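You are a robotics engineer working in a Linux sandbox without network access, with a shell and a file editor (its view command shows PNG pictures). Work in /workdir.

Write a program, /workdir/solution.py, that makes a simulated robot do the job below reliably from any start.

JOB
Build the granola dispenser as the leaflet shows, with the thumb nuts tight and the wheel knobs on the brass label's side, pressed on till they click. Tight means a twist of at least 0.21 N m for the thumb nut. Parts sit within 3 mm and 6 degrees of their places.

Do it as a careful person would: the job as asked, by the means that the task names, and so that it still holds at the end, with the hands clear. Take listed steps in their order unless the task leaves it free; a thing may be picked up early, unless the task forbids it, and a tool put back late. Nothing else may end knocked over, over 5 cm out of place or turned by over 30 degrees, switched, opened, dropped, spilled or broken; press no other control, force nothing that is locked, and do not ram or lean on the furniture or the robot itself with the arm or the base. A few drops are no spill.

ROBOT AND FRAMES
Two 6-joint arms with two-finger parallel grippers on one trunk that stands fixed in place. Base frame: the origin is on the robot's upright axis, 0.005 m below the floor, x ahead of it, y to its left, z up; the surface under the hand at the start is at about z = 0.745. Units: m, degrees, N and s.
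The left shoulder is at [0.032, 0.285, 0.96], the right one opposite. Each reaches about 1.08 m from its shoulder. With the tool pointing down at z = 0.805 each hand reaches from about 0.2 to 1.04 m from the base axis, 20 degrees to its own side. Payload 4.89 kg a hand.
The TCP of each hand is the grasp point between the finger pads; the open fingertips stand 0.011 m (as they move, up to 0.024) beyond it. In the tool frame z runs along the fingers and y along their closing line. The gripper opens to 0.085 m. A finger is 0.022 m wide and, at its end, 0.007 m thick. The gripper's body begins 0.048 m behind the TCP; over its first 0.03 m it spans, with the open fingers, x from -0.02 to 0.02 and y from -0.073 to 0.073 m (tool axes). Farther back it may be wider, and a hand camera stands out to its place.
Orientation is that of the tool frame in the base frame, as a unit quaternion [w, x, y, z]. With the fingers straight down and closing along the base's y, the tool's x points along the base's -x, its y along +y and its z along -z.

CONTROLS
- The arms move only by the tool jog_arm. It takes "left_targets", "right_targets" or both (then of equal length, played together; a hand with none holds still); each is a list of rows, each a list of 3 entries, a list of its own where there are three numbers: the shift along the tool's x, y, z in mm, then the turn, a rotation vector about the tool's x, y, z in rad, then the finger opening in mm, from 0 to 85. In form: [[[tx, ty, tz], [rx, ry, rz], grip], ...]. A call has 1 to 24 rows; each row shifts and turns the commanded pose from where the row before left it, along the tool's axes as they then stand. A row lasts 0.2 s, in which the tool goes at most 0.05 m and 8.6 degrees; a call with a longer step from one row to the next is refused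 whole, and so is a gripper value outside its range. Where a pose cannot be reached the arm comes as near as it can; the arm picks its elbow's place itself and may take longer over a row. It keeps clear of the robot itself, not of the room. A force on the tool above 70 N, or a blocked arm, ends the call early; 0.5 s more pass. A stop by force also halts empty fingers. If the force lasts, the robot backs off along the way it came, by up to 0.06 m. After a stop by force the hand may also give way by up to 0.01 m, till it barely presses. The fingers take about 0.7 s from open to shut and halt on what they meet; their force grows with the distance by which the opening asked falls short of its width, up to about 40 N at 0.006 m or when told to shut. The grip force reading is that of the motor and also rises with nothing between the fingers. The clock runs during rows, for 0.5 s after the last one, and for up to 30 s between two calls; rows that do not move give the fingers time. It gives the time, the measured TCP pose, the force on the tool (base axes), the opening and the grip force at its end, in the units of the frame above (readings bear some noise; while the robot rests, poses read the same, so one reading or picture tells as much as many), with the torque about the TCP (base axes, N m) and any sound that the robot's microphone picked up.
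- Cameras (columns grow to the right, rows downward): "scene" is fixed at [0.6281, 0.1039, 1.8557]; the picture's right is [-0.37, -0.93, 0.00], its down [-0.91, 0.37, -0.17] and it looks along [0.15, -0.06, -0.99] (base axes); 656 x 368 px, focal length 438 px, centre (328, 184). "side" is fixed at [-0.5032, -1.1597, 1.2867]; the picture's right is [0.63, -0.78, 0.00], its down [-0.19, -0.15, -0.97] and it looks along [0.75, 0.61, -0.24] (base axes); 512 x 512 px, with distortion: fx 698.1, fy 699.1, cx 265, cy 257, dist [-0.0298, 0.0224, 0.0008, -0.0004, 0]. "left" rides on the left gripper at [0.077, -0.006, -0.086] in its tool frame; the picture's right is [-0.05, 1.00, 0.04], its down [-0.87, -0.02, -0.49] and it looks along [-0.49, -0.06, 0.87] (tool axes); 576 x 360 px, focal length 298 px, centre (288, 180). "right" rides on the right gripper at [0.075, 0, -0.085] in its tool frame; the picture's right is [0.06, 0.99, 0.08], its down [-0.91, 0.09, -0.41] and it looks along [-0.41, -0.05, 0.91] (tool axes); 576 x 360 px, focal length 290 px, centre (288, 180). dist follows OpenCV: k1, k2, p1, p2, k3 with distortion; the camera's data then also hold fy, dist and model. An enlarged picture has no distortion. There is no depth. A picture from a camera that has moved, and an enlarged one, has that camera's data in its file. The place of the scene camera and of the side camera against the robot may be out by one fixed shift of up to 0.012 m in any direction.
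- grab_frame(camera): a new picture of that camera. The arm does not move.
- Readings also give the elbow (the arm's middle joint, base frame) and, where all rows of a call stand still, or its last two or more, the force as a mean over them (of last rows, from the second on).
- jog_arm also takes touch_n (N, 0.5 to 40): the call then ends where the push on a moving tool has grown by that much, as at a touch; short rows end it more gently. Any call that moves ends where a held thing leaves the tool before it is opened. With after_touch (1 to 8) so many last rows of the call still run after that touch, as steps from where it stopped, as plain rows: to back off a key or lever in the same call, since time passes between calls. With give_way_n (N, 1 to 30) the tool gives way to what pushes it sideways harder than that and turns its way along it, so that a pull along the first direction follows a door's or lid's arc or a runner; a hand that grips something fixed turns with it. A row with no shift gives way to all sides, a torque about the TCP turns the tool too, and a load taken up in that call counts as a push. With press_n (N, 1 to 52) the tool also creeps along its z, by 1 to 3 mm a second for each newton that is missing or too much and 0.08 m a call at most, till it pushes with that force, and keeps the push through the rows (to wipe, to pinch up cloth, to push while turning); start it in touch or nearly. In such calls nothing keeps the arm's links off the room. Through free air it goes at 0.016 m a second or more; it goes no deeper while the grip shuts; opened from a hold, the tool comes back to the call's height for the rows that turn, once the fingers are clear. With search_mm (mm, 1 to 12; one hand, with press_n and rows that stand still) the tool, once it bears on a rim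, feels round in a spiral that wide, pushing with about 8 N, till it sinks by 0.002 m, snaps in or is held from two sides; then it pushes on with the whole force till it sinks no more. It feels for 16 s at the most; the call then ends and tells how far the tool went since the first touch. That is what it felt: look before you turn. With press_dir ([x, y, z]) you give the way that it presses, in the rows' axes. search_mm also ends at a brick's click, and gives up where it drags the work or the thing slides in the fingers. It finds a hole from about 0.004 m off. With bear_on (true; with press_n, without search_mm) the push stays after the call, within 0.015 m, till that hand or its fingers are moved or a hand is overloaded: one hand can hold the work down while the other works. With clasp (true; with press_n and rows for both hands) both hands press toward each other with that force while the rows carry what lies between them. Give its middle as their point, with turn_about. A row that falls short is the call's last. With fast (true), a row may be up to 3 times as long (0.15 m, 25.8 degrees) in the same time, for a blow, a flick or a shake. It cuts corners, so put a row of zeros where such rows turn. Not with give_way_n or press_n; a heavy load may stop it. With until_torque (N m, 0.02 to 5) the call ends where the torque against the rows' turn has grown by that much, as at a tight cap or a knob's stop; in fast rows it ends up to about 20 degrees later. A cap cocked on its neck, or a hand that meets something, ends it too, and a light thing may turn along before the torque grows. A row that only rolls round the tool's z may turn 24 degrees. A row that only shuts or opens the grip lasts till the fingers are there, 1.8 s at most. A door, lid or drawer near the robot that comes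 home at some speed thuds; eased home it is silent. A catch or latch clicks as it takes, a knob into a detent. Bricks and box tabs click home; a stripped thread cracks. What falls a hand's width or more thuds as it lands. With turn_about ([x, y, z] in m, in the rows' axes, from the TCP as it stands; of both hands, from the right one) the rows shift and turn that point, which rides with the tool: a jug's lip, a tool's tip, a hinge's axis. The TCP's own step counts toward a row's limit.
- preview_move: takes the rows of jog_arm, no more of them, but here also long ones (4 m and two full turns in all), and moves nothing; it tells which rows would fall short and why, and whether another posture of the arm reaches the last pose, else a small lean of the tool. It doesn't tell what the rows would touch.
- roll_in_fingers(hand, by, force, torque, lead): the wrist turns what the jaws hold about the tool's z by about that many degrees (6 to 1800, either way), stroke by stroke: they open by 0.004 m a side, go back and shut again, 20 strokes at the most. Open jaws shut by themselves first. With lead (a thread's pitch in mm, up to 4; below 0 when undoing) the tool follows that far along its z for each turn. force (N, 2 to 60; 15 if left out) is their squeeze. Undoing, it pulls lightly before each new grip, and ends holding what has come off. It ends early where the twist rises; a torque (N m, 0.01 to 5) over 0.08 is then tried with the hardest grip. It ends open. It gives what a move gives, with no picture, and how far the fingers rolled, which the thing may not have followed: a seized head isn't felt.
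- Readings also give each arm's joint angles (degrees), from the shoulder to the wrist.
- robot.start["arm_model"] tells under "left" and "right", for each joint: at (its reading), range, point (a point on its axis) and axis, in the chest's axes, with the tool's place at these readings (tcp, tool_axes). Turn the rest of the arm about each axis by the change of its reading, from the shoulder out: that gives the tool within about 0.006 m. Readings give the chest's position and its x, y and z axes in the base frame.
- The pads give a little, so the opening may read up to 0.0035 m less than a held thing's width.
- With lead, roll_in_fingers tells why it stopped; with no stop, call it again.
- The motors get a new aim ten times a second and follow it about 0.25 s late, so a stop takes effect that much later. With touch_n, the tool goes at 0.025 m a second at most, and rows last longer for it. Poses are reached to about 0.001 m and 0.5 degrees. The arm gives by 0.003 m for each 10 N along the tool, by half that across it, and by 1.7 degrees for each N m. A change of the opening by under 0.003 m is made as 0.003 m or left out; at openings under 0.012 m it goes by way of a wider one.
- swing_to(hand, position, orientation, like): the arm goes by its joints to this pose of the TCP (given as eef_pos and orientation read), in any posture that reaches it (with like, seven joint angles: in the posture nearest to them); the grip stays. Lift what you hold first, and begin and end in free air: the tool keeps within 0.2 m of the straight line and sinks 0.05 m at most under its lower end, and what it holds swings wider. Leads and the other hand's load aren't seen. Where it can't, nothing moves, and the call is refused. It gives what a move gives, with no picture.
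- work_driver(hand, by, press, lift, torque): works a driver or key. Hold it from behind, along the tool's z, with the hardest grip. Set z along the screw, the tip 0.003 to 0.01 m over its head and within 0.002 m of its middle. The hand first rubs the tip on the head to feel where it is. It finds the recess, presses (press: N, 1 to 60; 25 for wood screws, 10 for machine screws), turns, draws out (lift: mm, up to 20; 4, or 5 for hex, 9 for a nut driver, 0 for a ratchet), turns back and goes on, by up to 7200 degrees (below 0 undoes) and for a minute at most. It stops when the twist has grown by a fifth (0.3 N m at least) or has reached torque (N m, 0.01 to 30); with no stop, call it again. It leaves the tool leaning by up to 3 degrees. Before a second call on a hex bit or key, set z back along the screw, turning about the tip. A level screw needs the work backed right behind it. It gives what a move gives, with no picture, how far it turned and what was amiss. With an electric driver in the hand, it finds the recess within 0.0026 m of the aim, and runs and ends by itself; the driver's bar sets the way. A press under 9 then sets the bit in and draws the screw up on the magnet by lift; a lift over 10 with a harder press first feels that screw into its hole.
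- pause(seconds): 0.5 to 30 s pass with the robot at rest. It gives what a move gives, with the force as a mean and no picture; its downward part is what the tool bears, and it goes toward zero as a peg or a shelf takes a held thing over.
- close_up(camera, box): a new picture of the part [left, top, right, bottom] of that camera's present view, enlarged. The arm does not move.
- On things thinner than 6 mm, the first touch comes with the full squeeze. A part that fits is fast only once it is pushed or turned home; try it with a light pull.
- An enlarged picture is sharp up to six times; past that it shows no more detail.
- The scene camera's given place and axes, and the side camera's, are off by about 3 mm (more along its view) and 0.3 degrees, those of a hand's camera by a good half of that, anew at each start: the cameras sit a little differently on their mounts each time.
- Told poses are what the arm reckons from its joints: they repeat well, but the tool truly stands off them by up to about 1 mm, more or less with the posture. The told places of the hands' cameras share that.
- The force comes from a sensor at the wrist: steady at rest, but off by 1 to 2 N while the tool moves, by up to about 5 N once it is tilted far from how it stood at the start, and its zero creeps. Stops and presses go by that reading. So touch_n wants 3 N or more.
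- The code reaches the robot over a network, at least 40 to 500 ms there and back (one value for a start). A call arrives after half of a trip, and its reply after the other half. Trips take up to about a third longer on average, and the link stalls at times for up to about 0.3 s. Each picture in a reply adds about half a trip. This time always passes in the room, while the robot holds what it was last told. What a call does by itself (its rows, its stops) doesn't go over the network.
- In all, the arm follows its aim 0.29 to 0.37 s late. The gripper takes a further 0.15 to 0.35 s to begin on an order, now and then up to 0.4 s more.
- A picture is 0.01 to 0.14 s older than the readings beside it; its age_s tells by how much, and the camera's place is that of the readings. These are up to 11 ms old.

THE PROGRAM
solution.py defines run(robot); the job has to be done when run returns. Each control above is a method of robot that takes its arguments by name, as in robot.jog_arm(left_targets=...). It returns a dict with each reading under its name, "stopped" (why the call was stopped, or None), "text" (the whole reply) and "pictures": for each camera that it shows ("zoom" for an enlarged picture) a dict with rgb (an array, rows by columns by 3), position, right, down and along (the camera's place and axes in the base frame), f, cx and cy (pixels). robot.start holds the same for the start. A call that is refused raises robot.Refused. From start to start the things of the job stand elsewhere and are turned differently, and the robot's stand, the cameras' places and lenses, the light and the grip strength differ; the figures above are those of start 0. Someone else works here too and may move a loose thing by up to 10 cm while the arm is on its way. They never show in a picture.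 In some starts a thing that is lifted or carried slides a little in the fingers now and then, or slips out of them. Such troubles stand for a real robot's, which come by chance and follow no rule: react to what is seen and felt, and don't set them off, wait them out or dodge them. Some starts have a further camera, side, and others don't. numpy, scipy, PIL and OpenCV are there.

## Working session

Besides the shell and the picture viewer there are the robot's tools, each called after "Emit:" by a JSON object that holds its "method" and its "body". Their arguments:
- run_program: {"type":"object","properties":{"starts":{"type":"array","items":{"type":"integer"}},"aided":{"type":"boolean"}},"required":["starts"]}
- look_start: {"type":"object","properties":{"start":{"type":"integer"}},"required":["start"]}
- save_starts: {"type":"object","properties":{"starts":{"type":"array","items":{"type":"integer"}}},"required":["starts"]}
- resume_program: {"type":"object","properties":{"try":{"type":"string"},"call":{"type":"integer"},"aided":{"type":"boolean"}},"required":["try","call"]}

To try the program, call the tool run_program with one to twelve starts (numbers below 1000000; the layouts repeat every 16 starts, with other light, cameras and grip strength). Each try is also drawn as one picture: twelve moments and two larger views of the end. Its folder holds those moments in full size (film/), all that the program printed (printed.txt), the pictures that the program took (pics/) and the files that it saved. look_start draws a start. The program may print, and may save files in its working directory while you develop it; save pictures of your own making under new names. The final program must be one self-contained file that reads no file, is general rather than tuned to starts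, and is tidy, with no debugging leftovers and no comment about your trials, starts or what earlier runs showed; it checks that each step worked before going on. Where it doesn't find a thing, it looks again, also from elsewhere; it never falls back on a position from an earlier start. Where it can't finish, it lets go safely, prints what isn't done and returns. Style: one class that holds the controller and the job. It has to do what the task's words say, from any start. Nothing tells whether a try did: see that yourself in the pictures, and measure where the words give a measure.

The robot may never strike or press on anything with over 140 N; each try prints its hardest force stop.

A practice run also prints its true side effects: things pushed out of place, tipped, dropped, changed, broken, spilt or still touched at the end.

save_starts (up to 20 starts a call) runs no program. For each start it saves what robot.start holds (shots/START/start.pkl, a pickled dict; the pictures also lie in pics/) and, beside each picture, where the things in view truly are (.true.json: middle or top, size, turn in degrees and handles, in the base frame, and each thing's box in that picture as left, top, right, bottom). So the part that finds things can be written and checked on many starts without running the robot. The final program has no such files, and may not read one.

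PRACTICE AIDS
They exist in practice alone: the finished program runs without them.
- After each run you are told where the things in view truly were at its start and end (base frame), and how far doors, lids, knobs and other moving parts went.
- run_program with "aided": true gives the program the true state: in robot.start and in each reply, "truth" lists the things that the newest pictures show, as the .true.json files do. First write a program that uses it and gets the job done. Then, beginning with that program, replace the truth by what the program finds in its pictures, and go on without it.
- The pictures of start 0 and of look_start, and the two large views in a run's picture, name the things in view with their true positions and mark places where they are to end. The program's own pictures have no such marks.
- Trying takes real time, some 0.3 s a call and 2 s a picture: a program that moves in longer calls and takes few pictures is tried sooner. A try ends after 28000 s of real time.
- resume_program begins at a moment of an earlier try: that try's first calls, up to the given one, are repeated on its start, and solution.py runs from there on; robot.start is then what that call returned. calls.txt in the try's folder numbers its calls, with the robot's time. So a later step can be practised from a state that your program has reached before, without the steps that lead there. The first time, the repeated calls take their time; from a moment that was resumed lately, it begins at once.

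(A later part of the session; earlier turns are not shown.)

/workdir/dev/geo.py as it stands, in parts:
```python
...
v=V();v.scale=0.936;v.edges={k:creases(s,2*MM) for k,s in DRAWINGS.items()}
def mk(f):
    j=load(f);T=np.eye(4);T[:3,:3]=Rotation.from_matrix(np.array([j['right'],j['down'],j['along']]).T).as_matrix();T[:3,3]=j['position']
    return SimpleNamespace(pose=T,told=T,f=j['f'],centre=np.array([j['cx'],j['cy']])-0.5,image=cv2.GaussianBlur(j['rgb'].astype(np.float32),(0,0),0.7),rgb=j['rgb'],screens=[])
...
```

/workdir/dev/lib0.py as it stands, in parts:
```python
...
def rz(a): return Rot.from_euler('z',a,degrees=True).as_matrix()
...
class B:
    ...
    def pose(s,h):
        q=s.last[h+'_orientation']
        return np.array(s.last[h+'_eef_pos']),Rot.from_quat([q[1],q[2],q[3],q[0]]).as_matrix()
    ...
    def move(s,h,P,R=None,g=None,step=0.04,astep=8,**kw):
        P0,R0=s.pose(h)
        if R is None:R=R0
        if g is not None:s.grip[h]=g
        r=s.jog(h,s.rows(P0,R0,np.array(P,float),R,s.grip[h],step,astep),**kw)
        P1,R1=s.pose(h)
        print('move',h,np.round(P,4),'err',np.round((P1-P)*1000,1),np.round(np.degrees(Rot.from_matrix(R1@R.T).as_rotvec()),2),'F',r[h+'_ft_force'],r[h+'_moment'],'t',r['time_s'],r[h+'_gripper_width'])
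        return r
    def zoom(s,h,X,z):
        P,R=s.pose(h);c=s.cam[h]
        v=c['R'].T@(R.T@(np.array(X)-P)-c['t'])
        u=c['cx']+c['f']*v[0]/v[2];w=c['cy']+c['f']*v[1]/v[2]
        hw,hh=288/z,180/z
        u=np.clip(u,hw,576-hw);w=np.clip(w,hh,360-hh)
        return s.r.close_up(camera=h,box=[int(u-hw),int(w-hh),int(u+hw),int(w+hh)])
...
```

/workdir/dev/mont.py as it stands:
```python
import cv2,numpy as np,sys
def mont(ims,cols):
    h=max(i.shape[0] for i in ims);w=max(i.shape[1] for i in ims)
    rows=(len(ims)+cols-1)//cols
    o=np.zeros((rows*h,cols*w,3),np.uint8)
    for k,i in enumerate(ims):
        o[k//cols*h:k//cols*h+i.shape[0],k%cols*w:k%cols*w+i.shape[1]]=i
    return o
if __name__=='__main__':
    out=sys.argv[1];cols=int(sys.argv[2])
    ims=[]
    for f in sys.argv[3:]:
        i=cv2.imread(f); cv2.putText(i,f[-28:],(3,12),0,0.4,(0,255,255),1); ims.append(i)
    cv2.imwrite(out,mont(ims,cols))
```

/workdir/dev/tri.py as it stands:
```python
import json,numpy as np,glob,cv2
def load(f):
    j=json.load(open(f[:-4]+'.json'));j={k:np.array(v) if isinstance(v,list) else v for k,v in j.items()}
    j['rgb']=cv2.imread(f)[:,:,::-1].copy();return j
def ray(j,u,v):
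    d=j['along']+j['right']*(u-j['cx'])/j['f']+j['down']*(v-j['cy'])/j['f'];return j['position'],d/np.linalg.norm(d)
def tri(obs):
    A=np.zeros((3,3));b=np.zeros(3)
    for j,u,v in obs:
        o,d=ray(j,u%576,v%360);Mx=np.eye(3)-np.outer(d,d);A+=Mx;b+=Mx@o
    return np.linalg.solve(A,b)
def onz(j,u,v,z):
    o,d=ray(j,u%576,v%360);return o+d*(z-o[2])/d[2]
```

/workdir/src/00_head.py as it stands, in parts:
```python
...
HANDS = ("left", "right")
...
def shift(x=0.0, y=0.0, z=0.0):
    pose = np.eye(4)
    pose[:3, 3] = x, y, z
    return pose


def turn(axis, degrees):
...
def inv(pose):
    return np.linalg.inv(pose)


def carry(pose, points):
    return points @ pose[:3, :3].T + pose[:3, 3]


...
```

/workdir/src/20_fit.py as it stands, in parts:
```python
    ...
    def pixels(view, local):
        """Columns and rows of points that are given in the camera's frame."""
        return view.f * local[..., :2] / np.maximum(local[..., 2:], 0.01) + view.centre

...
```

View /workdir/v/a.png

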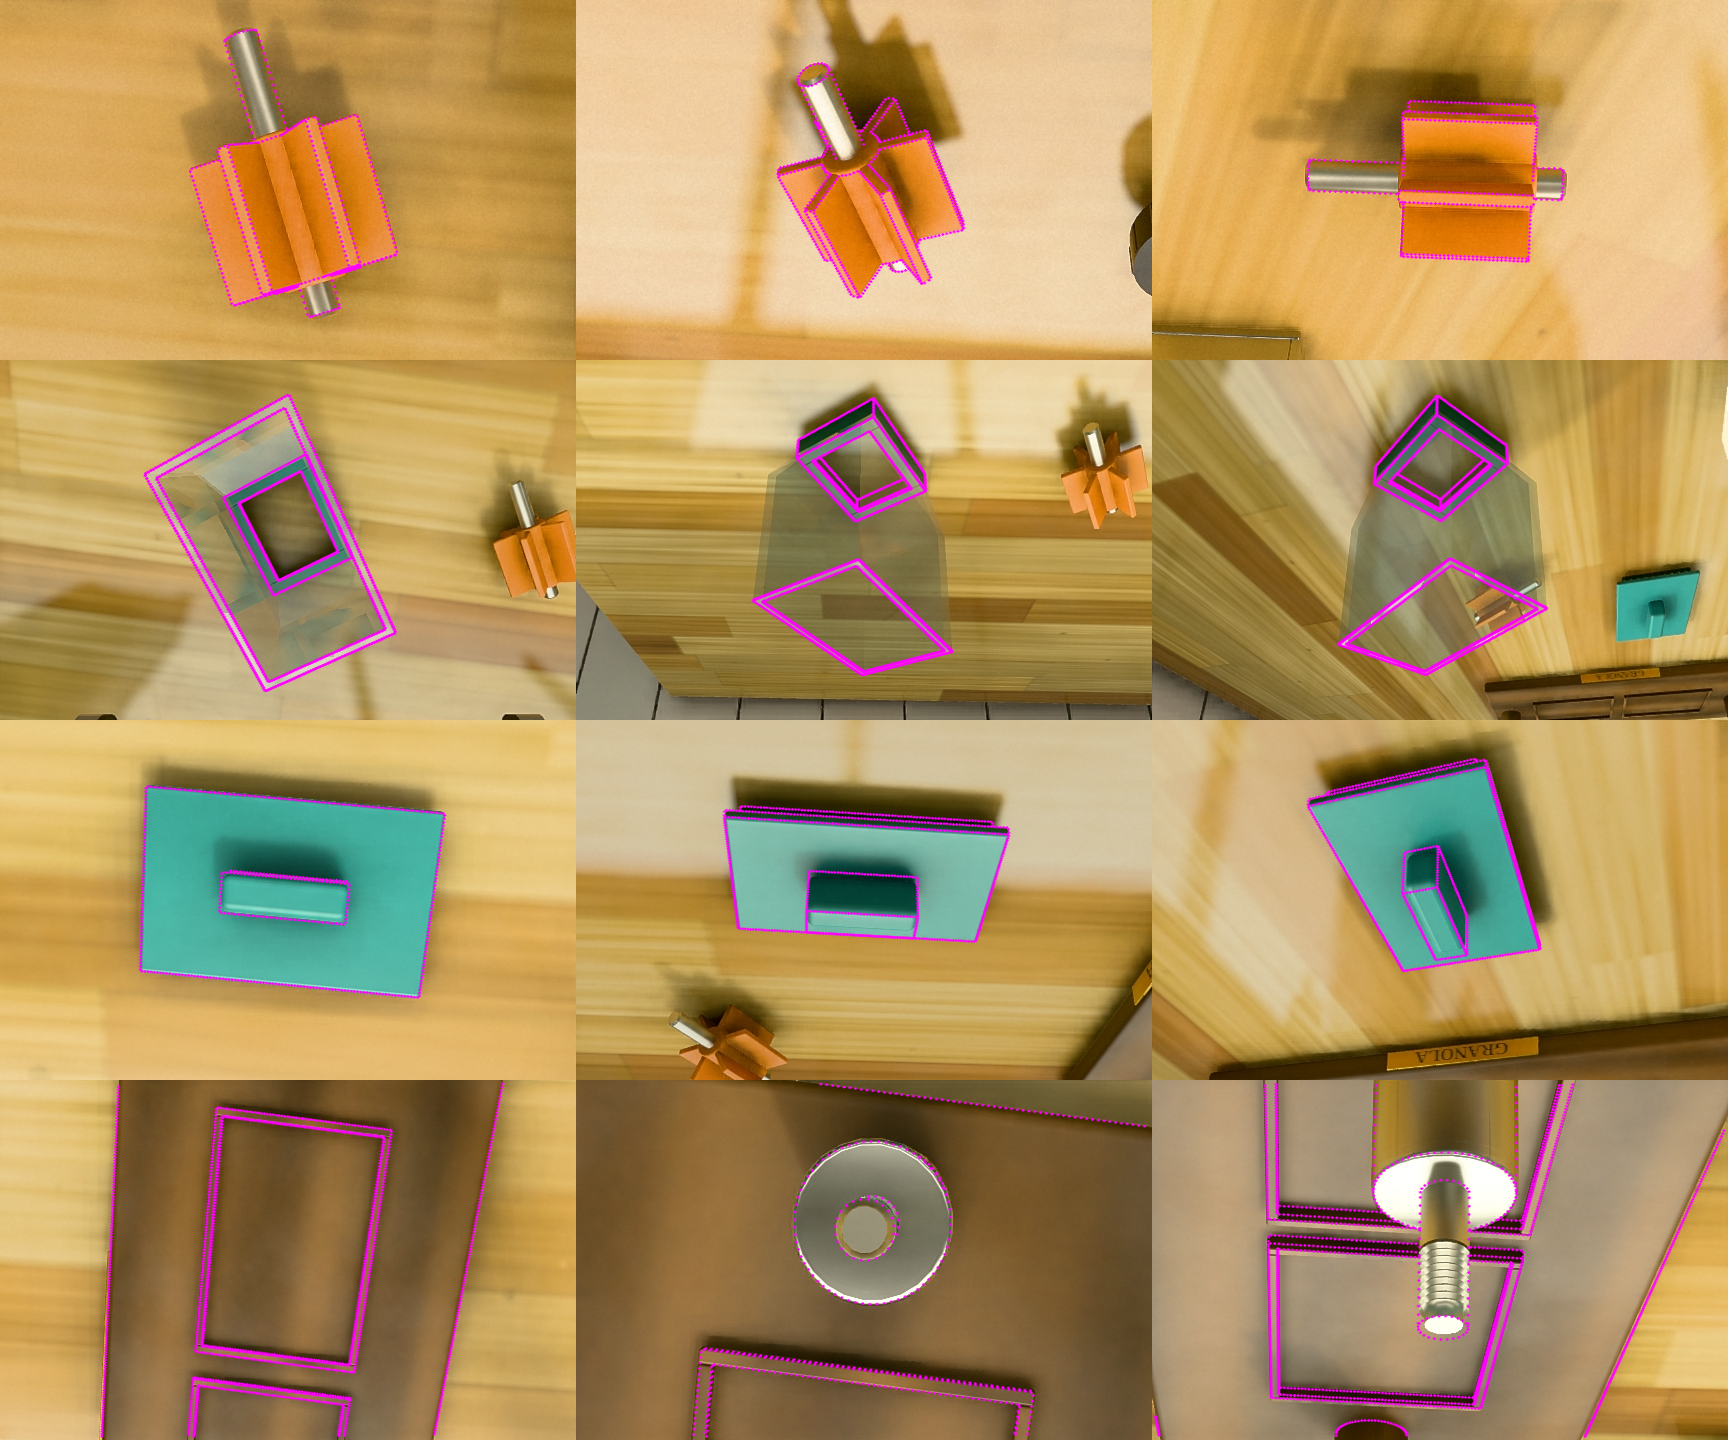

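```bash
cd /workdir; python3 - <<'E'
import pickle,numpy as np
for s in (0,5,9,13):
    d=pickle.load(open(f'shots/{s}/start.pkl','rb'))
    for h in('left','right'):
        m=d['arm_model'][h];p=np.array(m['point']);n=np.array(m['axis'][1])
        pr=lambda v:np.linalg.norm(v-n*(v@n)).round(4)
        print(s,h,p[0],pr(p[3]-p[1]),pr(p[4]-p[3]),pr(p[6][:]*[1,1,0]-p[4]*[1,1,0]),((p[6]-p[0])@n).round(4),(p[5][2]-m['tcp'][2]).round(4),m['range'][6])
E
cat > src/03_arm.py <<'E'
# --------------------------------------------------------------------------------------- arm
# Joint angles are in degrees, from the shoulder to the wrist, without the reading that is always 0.

SHOULDER = {hand: np.array([0.06, 0.42 * SIDE[hand], 0.96]) for hand in HANDS}
UPPER_ARM, FOREARM, WRIST_ASIDE, WRIST_AHEAD, HAND_LENGTH = 0.425, 0.392, 0.134, 0.1, 0.242
JOINT_RANGE = np.array([(-120, 120), (-45, 108), (7, 155), (-60, 268), (25, 155), (-170, 170)])
DOWN = turn("y", 180)


def arm_frames(hand, joints):
    """Frames at the elbow, at the forearm's end, at the wrist's middle and at the TCP."""
    side = SIDE[hand]
    elbow = shift(*SHOULDER[hand]) @ turn("z", -side * joints[0]) @ turn("y", joints[1]) @ shift(z=UPPER_ARM)
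    fore = elbow @ turn("y", joints[2]) @ shift(z=FOREARM) @ turn("y", -joints[3])
    wrist = fore @ shift(WRIST_AHEAD, -side * WRIST_ASIDE) @ turn("x", side * (joints[4] - 90))
    return elbow, fore, wrist, wrist @ turn("z", side * joints[5]) @ shift(z=-HAND_LENGTH) @ DOWN


def arm_joints(hand, pose):
    """The joint angles for a tool pose with the elbow up, or None if it is out of reach."""
    side, along = SIDE[hand], pose[:3, 2]
    wrist = pose[:3, 3] - HAND_LENGTH * along - SHOULDER[hand]
    if np.hypot(*wrist[:2]) < 0.25:
        return None
    bearing = np.arctan2(wrist[1], wrist[0]) + side * np.arcsin(WRIST_ASIDE / np.hypot(*wrist[:2]))
    out, across = np.array([np.cos(bearing), np.sin(bearing), 0]), np.array([-np.sin(bearing), np.cos(bearing), 0])
    pitch = np.arctan2(along @ out, -along[2])
    ahead = np.cos(pitch) * out + np.sin(pitch) * UP
    reach, height = wrist @ out - WRIST_AHEAD * np.cos(pitch), wrist[2] - WRIST_AHEAD * np.sin(pitch)
    bend = (reach ** 2 + height ** 2 - UPPER_ARM ** 2 - FOREARM ** 2) / (2 * UPPER_ARM * FOREARM)
    if abs(bend) > 1:
        return None
    elbow = np.arccos(bend)
    lift = np.arctan2(reach, height) - np.arctan2(FOREARM * np.sin(elbow), UPPER_ARM + FOREARM * bend)
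    roll = np.arctan2(-pose[:3, 1] @ ahead, -pose[:3, 0] @ ahead)
    joints = np.degrees([-side * bearing, lift, elbow, lift + elbow + pitch,
                         np.pi / 2 + side * np.arcsin(np.clip(along @ across, -1, 1)), side * roll])
    return joints if ((joints > JOINT_RANGE[:, 0]) & (joints < JOINT_RANGE[:, 1])).all() else None


def fingertip(opening):
    """How far the fingertips stand beyond the TCP: they swing forward as they shut."""
    return np.sqrt(0.057 ** 2 - (opening / 2 - 0.006) ** 2) - 0.0328


E
cat > dev/p4.py <<'E'
def run(robot):
    b=B(robot)
    h='right'
    def side(X,r):
        p=robot.start['pictures']['side'];d=np.array(X)-p['position'];z=d@p['along']
        u=p['cx']+p['f']*(d@p['right'])/z;v=p['cy']+p['f']*(d@p['down'])/z;k=r*p['f']/z
        robot.close_up(camera='side',box=[int(u-k),int(v-k),int(u+k),int(v+k)])
    p=robot.start['pictures']['side'];P=np.array([0.66,-0.49,1.05]);d=P-p['position'];az=np.degrees(np.arctan2(d[1],d[0]));az=(az+90)%180-90
    out=[]
    for yaw,g in((az,85),(az,30),(az-90*np.sign(az),30)):
        b.move(h,P,rz(yaw)@DOWN,g=g);b.move(h,P,rz(yaw)@DOWN,g=g)
        side(P+[0,0,0.07],0.13);out.append(b.pose(h))
    side(P+[0,0,0.15],0.3);out.append(b.pose(h));print(b.last['text'])
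    b.move(h,[0.66,-0.49,0.78],DOWN,g=85)
    for g in (85,65,45,30,12):
        b.move(h,[0.66,-0.49,0.765],DOWN,g=g);b.move(h,[0.66,-0.49,0.762],DOWN,g=g)
        robot.grab_frame(camera=h)
        r=b.move(h,[0.66,-0.49,0.735],DOWN,step=0.001,touch_n=3)
        print('touch',g,r['right_gripper_width'],r['right_eef_pos'],r['right_ft_force'],r['stopped'])
    print(r['text'])
    b.move(h,[0.66,-0.49,0.85],DOWN,g=g)
    pickle.dump(out,open('poses.pkl','wb'))
E
cat dev/lib0.py dev/p4.py > solution.py
```

```text
0 left [0.06 0.42 0.  ] 0.425 0.392 0.1001 -0.134 0.2419 [-175.0, 175.0]
0 right [ 0.06 -0.42  0.  ] 0.425 0.392 0.1001 0.1341 0.242 [-175.0, 175.0]
5 left [0.06 0.42 0.  ] 0.425 0.392 0.1001 -0.134 0.2421 [-175.0, 175.0]
5 right [ 0.06 -0.42  0.  ] 0.4249 0.392 0.1001 0.1339 0.242 [-175.0, 175.0]
9 left [0.06 0.42 0.  ] 0.425 0.392 0.1 -0.134 0.2421 [-175.0, 175.0]
9 right [ 0.06 -0.42  0.  ] 0.425 0.392 0.1 0.134 0.2421 [-175.0, 175.0]
13 left [0.06 0.42 0.  ] 0.425 0.392 0.1 -0.134 0.242 [-175.0, 175.0]
13 right [ 0.06 -0.42  0.  ] 0.425 0.392 0.1 0.1341 0.2421 [-175.0, 175.0]
```

Emit:
{"method": "run_program", "body": {"starts": [12], "aided": true}}

```text
start 12: the program crashed; ended at 3 s after 3 calls; force stops 0; side effects: none; picture: runs/007_start12/film.png
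truly, at the start (base frame, m): granola dispenser base middle [0.816, -0.201, 0.78], turned -8.0 degrees; bridge plate middle [0.624, -0.156, 0.735], turned -92.0 degrees; crumb dish middle [0.685, 0.148, 0.738], turned 17.0 degrees; granola chute middle [0.917, 0.182, 0.766], turned 174.0 degrees; portion wheel middle [0.733, 0.276, 0.748], turned -72.0 degrees; granola hopper middle [0.927, 0.059, 0.785], turned -26.0 degrees; hopper lid middle [1.016, -0.085, 0.743], turned 9.0 degrees; crumb dish middle [0.797, -0.007, 0.738], turned 40.0 degrees; granola chute middle [0.706, -0.574, 0.766], turned 179.0 degrees; portion wheel middle [0.87, -0.452, 0.748], turned -62.0 degrees; granola hopper middle [0.87, -0.579, 0.785], turned -151.0 degrees; hopper lid middle [0.769, -0.383, 0.743], turned -96.0 degrees; thumb nut middle [0.657, -0.401, 0.737], turned -86.0 degrees; wheel knob middle [0.607, -0.633, 0.741], turned 52.0 degrees; thumb nut middle [0.662, 0.034, 0.737], turned -146.0 degrees; wheel knob middle [0.758, 0.362, 0.741], turned 139.0 degrees
truly, at the end (base frame, m): granola dispenser base middle [0.816, -0.201, 0.78], turned -8.0 degrees; bridge plate middle [0.624, -0.156, 0.735], turned -92.0 degrees; crumb dish middle [0.685, 0.148, 0.738], turned 17.0 degrees; granola chute middle [0.917, 0.182, 0.766], turned 174.0 degrees; portion wheel middle [0.733, 0.276, 0.748], turned -72.0 degrees; granola hopper middle [0.927, 0.059, 0.785], turned -26.0 degrees; hopper lid middle [1.016, -0.085, 0.743], turned 9.0 degrees; crumb dish middle [0.797, -0.007, 0.738], turned 40.0 degrees; granola chute middle [0.706, -0.574, 0.766], turned 179.0 degrees; portion wheel middle [0.87, -0.452, 0.748], turned -62.0 degrees; granola hopper middle [0.87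, -0.579, 0.785], turned -151.0 degrees; hopper lid middle [0.769, -0.383, 0.743], turned -96.0 degrees; thumb nut middle [0.657, -0.401, 0.737], turned -86.0 degrees; wheel knob middle [0.607, -0.633, 0.741], turned 52.0 degrees; thumb nut middle [0.662, 0.034, 0.737], turned -146.0 degrees; wheel knob middle [0.758, 0.362, 0.741], turned 139.0 degrees
move right [ 0.66 -0.49  1.05] err [0.5 0.6 0.3] [0.3  0.16 0.26] F [0.5, 0.7, 0.1] [-0.09, 0.08, -0.02] t 2.3 0.0853
move right [ 0.66 -0.49  1.05] err [ 0.   0.  -0.1] [ 0.01 -0.26 -0.25] F [0.4, 1.5, -0.7] [-0.19, 0.05, -0.01] t 3.1 0.0853
Traceback (most recent call last):
  File "solution.py", line 65, in run
    side(P+[0,0,0.07],0.13);out.append(b.pose(h))
    ~~~~^^^^^^^^^^^^^^^^^^^
  File "solution.py", line 60, in side
    robot.close_up(camera='side',box=[int(u-k),int(v-k),int(u+k),int(v+k)])
    ~~~~~~~~~~~~~~^^^^^^^^^^^^^^^^^^^^^^^^^^^^^^^^^^^^^^^^^^^^^^^^^^^^^^^^^
Refused: -15 is not a number from 0 to 512
```

```bash
cd /workdir; sed -i 's/box=\[int(u-k),int(v-k),int(u+k),int(v+k)\]/box=[int(np.clip(a,0,512)) for a in (u-k,v-k,u+k,v+k)]/; s/P=np.array(\[0.66,-0.49,1.05\])/P=np.array([0.72,-0.22,0.95])/; s/b.move(h,\[0.66,-0.49,0.78\],DOWN,g=85)/b.move(h,[0.62,-0.49,0.95],DOWN,g=85)/; s/0.66,-0.49/0.62,-0.49/g' dev/p4.py; cat dev/lib0.py dev/p4.py > solution.py; cat shots/12/pics/000_side.json
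```

```text
{"position": [0.2753, -1.0703, 1.0744], "right": [0.8402, -0.5423, 0.0], "down": [-0.144, -0.2232, -0.9641], "along": [0.5228, 0.81, -0.2656], "f": 499.5, "cx": 258.5, "cy": 256.0, "fy": 499.2, "dist": [0.0054, 0.005, 0.0012, 0.0003, 0], "model": "radial", "age_s": 0.055}
```

Emit:
{"method": "run_program", "body": {"starts": [12], "aided": true}}

```text
start 12: the program ran to its end; ended at 44 s after 32 calls; force stops 0; side effects: none; picture: runs/008_start12/film.png
truly, at the start (base frame, m): granola dispenser base middle [0.816, -0.201, 0.78], turned -8.0 degrees; bridge plate middle [0.624, -0.156, 0.735], turned -92.0 degrees; crumb dish middle [0.685, 0.148, 0.738], turned 17.0 degrees; granola chute middle [0.917, 0.182, 0.766], turned 174.0 degrees; portion wheel middle [0.733, 0.276, 0.748], turned -72.0 degrees; granola hopper middle [0.927, 0.059, 0.785], turned -26.0 degrees; hopper lid middle [1.016, -0.085, 0.743], turned 9.0 degrees; crumb dish middle [0.797, -0.007, 0.738], turned 40.0 degrees; granola chute middle [0.706, -0.574, 0.766], turned 179.0 degrees; portion wheel middle [0.87, -0.452, 0.748], turned -62.0 degrees; granola hopper middle [0.87, -0.579, 0.785], turned -151.0 degrees; hopper lid middle [0.769, -0.383, 0.743], turned -96.0 degrees; thumb nut middle [0.657, -0.401, 0.737], turned -86.0 degrees; wheel knob middle [0.607, -0.633, 0.741], turned 52.0 degrees; thumb nut middle [0.662, 0.034, 0.737], turned -146.0 degrees; wheel knob middle [0.758, 0.362, 0.741], turned 139.0 degrees
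truly, at the end (base frame, m): granola dispenser base middle [0.816, -0.201, 0.78], turned -8.0 degrees; bridge plate middle [0.624, -0.156, 0.735], turned -92.0 degrees; crumb dish middle [0.685, 0.148, 0.738], turned 17.0 degrees; granola chute middle [0.917, 0.182, 0.766], turned 174.0 degrees; portion wheel middle [0.733, 0.276, 0.748], turned -72.0 degrees; granola hopper middle [0.927, 0.059, 0.785], turned -26.0 degrees; hopper lid middle [1.016, -0.085, 0.743], turned 9.0 degrees; crumb dish middle [0.797, -0.007, 0.738], turned 40.0 degrees; granola chute middle [0.706, -0.574, 0.766], turned 179.0 degrees; portion wheel middle [0.87, -0.452, 0.748], turned -62.0 degrees; granola hopper middle [0.87, -0.579, 0.785], turned -151.0 degrees; hopper lid middle [0.769, -0.383, 0.743], turned -96.0 degrees; thumb nut middle [0.657, -0.401, 0.737], turned -86.0 degrees; wheel knob middle [0.607, -0.633, 0.741], turned 52.0 degrees; thumb nut middle [0.662, 0.034, 0.737], turned -146.0 degrees; wheel knob middle [0.758, 0.362, 0.741], turned 139.0 degrees
04] t 33.7 0.0305
move right [ 0.62  -0.49   0.762] err [-0.3 -0.6 -0.2] [ 0.23  0.   -0.11] F [0.4, 1.2, 0.1] [-0.16, 0.04, -0.01] t 34.6 0.0305
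STOP stopped in row 11 (right hand): the force on the tool changed by as much as was asked; the commanded pose now lies on the row's line, as far along as the tool got
move right [ 0.62  -0.49   0.735] err [-0.4 -0.4 18.3] [ 0.23  0.11 -0.11] F [-0.2, 1.9, 1.2] [-0.25, -0.02, 0.02] t 37.5 0.0305
touch 30 0.0305 [0.6196, -0.4904, 0.7533] [-0.2, 1.9, 1.2] stopped in row 11 (right hand): the force on the tool changed by as much as was asked; the commanded pose now lies on the row's line, as far along as the tool got
move right [ 0.62  -0.49   0.765] err [0.1 0.3 0.1] [-0.46 -0.34 -0.11] F [0.0, 1.2, -0.3] [-0.15, -0.02, -0.01] t 38.9 0.0125
move right [ 0.62  -0.49   0.762] err [0.  0.5 0. ] [ 0.23 -0.11  0.46] F [-0.2, 1.4, -0.6] [-0.2, -0.04, 0.0] t 39.8 0.0125
STOP stopped in row 9 (right hand): the force on the tool changed by as much as was asked; the commanded pose now lies on the row's line, as far along as the tool got
move right [ 0.62  -0.49   0.735] err [ 0.   0.2 19.3] [ 0.23  0.   -0.11] F [-0.7, 1.6, 1.0] [-0.23, -0.1, 0.02] t 42.3 0.0125
touch 12 0.0125 [0.62, -0.4898, 0.7543] [-0.7, 1.6, 1.0] stopped in row 9 (right hand): the force on the tool changed by as much as was asked; the commanded pose now lies on the row's line, as far along as the tool got
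time_s: 42.3
left_eef_pos: [0.589, 0.1741, 0.9753]
left_orientation: [0.001, 0.001, 1.0, 0.0]
left_ft_force: [0.2, 0.2, 0.3]
left_moment: [-0.03, 0.0, 0.01]
left_gripper_width: 0.0853
left_grasp_force: 0.0
left_joint angles: [11.6, 14.6, 0.0, 98.6, 113.2, 90.0, 11.6]
left_elbow: [0.1632, 0.3921, 1.371]
right_eef_pos: [0.62, -0.4898, 0.7543]
right_orientation: [0.0, 0.001, 1.0, 0.002]
right_ft_force: [-0.7, 1.6, 1.0]
right_moment: [-0.23, -0.1, 0.02]
right_gripper_width: 0.0125
right_grasp_force: 0.0
right_joint angles: [-20.9, 32.2, 0.0, 113.3, 145.5, 89.8, -20.8]
right_elbow: [0.2739, -0.494, 1.3201]
right joints allow a turn about the tool's z of: [190.0, -150.0]
chest position: [0.0001, -0.0002, 0.9601]
chest axes: [[1.0, 0.0, 0.0], [0.0, 1.0, 0.0], [0.0, 0.0, 1.0]]
stopped in row 9 (right hand): the force on the tool changed by as much as was asked; the commanded pose now lies on the row's line, as far along as the tool got
move right [ 0.62 -0.49  0.85] err [ 0.   0.2 -0.1] [-0.23  0.11  0.46] F [-0.3, 1.5, -0.3] [-0.2, -0.04, -0.03] t 43.6 0.0125
```

```bash
cd /workdir; grep ^touch runs/008_start12/printed.txt | cut -c1-70; ls runs/008_start12; cat > dev/g.py <<'E'
import sys; sys.path.insert(0,'/workdir/dev')
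from geo import *
import pickle
exec(open('/workdir/src/03_arm.py').read())
for s in (0,5):
    d=pickle.load(open(f'/workdir/shots/{s}/start.pkl','rb'))
    for h in HANDS:
        q=np.delete(d[h+'_joint angles'],2);T=arm_frames(h,q)[3];print(T[:3,3]*1000-np.array(d[h+'_eef_pos'])*1000,arm_joints(h,T)-q)
q=np.array([-29.3, 30.4, 87.0, 106.7, 95.7, -28.8]);T=arm_frames('right',q)[3];print(T[:3,3]*1000,Rotation.from_matrix(T[:3,:3]).as_quat()*1000,arm_joints('right',T))
q=np.array([-29.3, 30.4, 87.0, 146.7, 55.7, -128.8]);print(arm_joints('left',arm_frames('left',q)[3]))
ps=pickle.load(open('/workdir/runs/008_start12/poses.pkl','rb'));fs=sorted(glob.glob('/workdir/runs/008_start12/pics/*zoom.png'));ims=[]
for i,((P,R),f) in enumerate(zip(ps,fs)):
    w=mk(f);ax=1 if i<2 else 0;res=0.0005 if i<3 else 0.001
    a,z=np.meshgrid((np.arange(480)-240)*res,(np.arange(480)-420)*res)
    X=P+a[...,None]*R[:,ax]+z[...,None]*R[:,2]
    uv=v.pixels(w,carry(inv(w.pose),X)).astype(np.float32);im=cv2.remap(w.rgb[:,:,::-1].copy(),uv,None,cv2.INTER_CUBIC)
    im=(255*(im/255.)**0.5).astype(np.uint8)
    im[:,::40]=im[:,::40]//2+np.uint8([0,120,120]);im[20::40]=im[20::40]//2+np.uint8([0,120,120]);im[420]=im[:,240]=(0,0,255);ims.append(im)
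a=mont(ims,4);b=mont([cv2.imread(f) for f in sorted(glob.glob('/workdir/runs/008_start12/pics/*right.png'))[1::2]],3)
cv2.imwrite('/workdir/v/a.png',np.vstack([a,np.pad(b,((0,0),(0,a.shape[1]-b.shape[1]),(0,0)))]))
E
python3 dev/g.py
```

```text
touch 85 0.0853 [0.6203, -0.4898, 0.7409] [0.5, 1.8, 1.1] stopped in r
touch 65 0.0653 [0.6204, -0.4898, 0.7473] [0.3, 1.7, 0.7] stopped in r
touch 45 0.0452 [0.6194, -0.4905, 0.7518] [-0.1, 1.5, 0.4] stopped in 
touch 30 0.0305 [0.6196, -0.4904, 0.7533] [-0.2, 1.9, 1.2] stopped in 
touch 12 0.0125 [0.62, -0.4898, 0.7543] [-0.7, 1.6, 1.0] stopped in ro
calls.txt
film
film.png
pics
poses.pkl
printed.txt
solution.py
[-0.07 -0.31  0.33] [0. 0. 0. 0. 0. 0.]
[-0.89  0.25  0.02] [ 0. -0.  0.  0.  0.  0.]
[-0.43 -0.08  0.41] [-0.  0.  0.  0.  0. -0.]
[-0.21  0.4  -0.29] [-0. -0.  0. -0.  0. -0.]
[ 651.57 -625.88  890.99] [  -0.3   994.42    1.94 -105.45] [-29.3  30.4  87.  106.7  95.7 -28.8]
[ -29.3   30.4   87.   146.7   55.7 -128.8]
```

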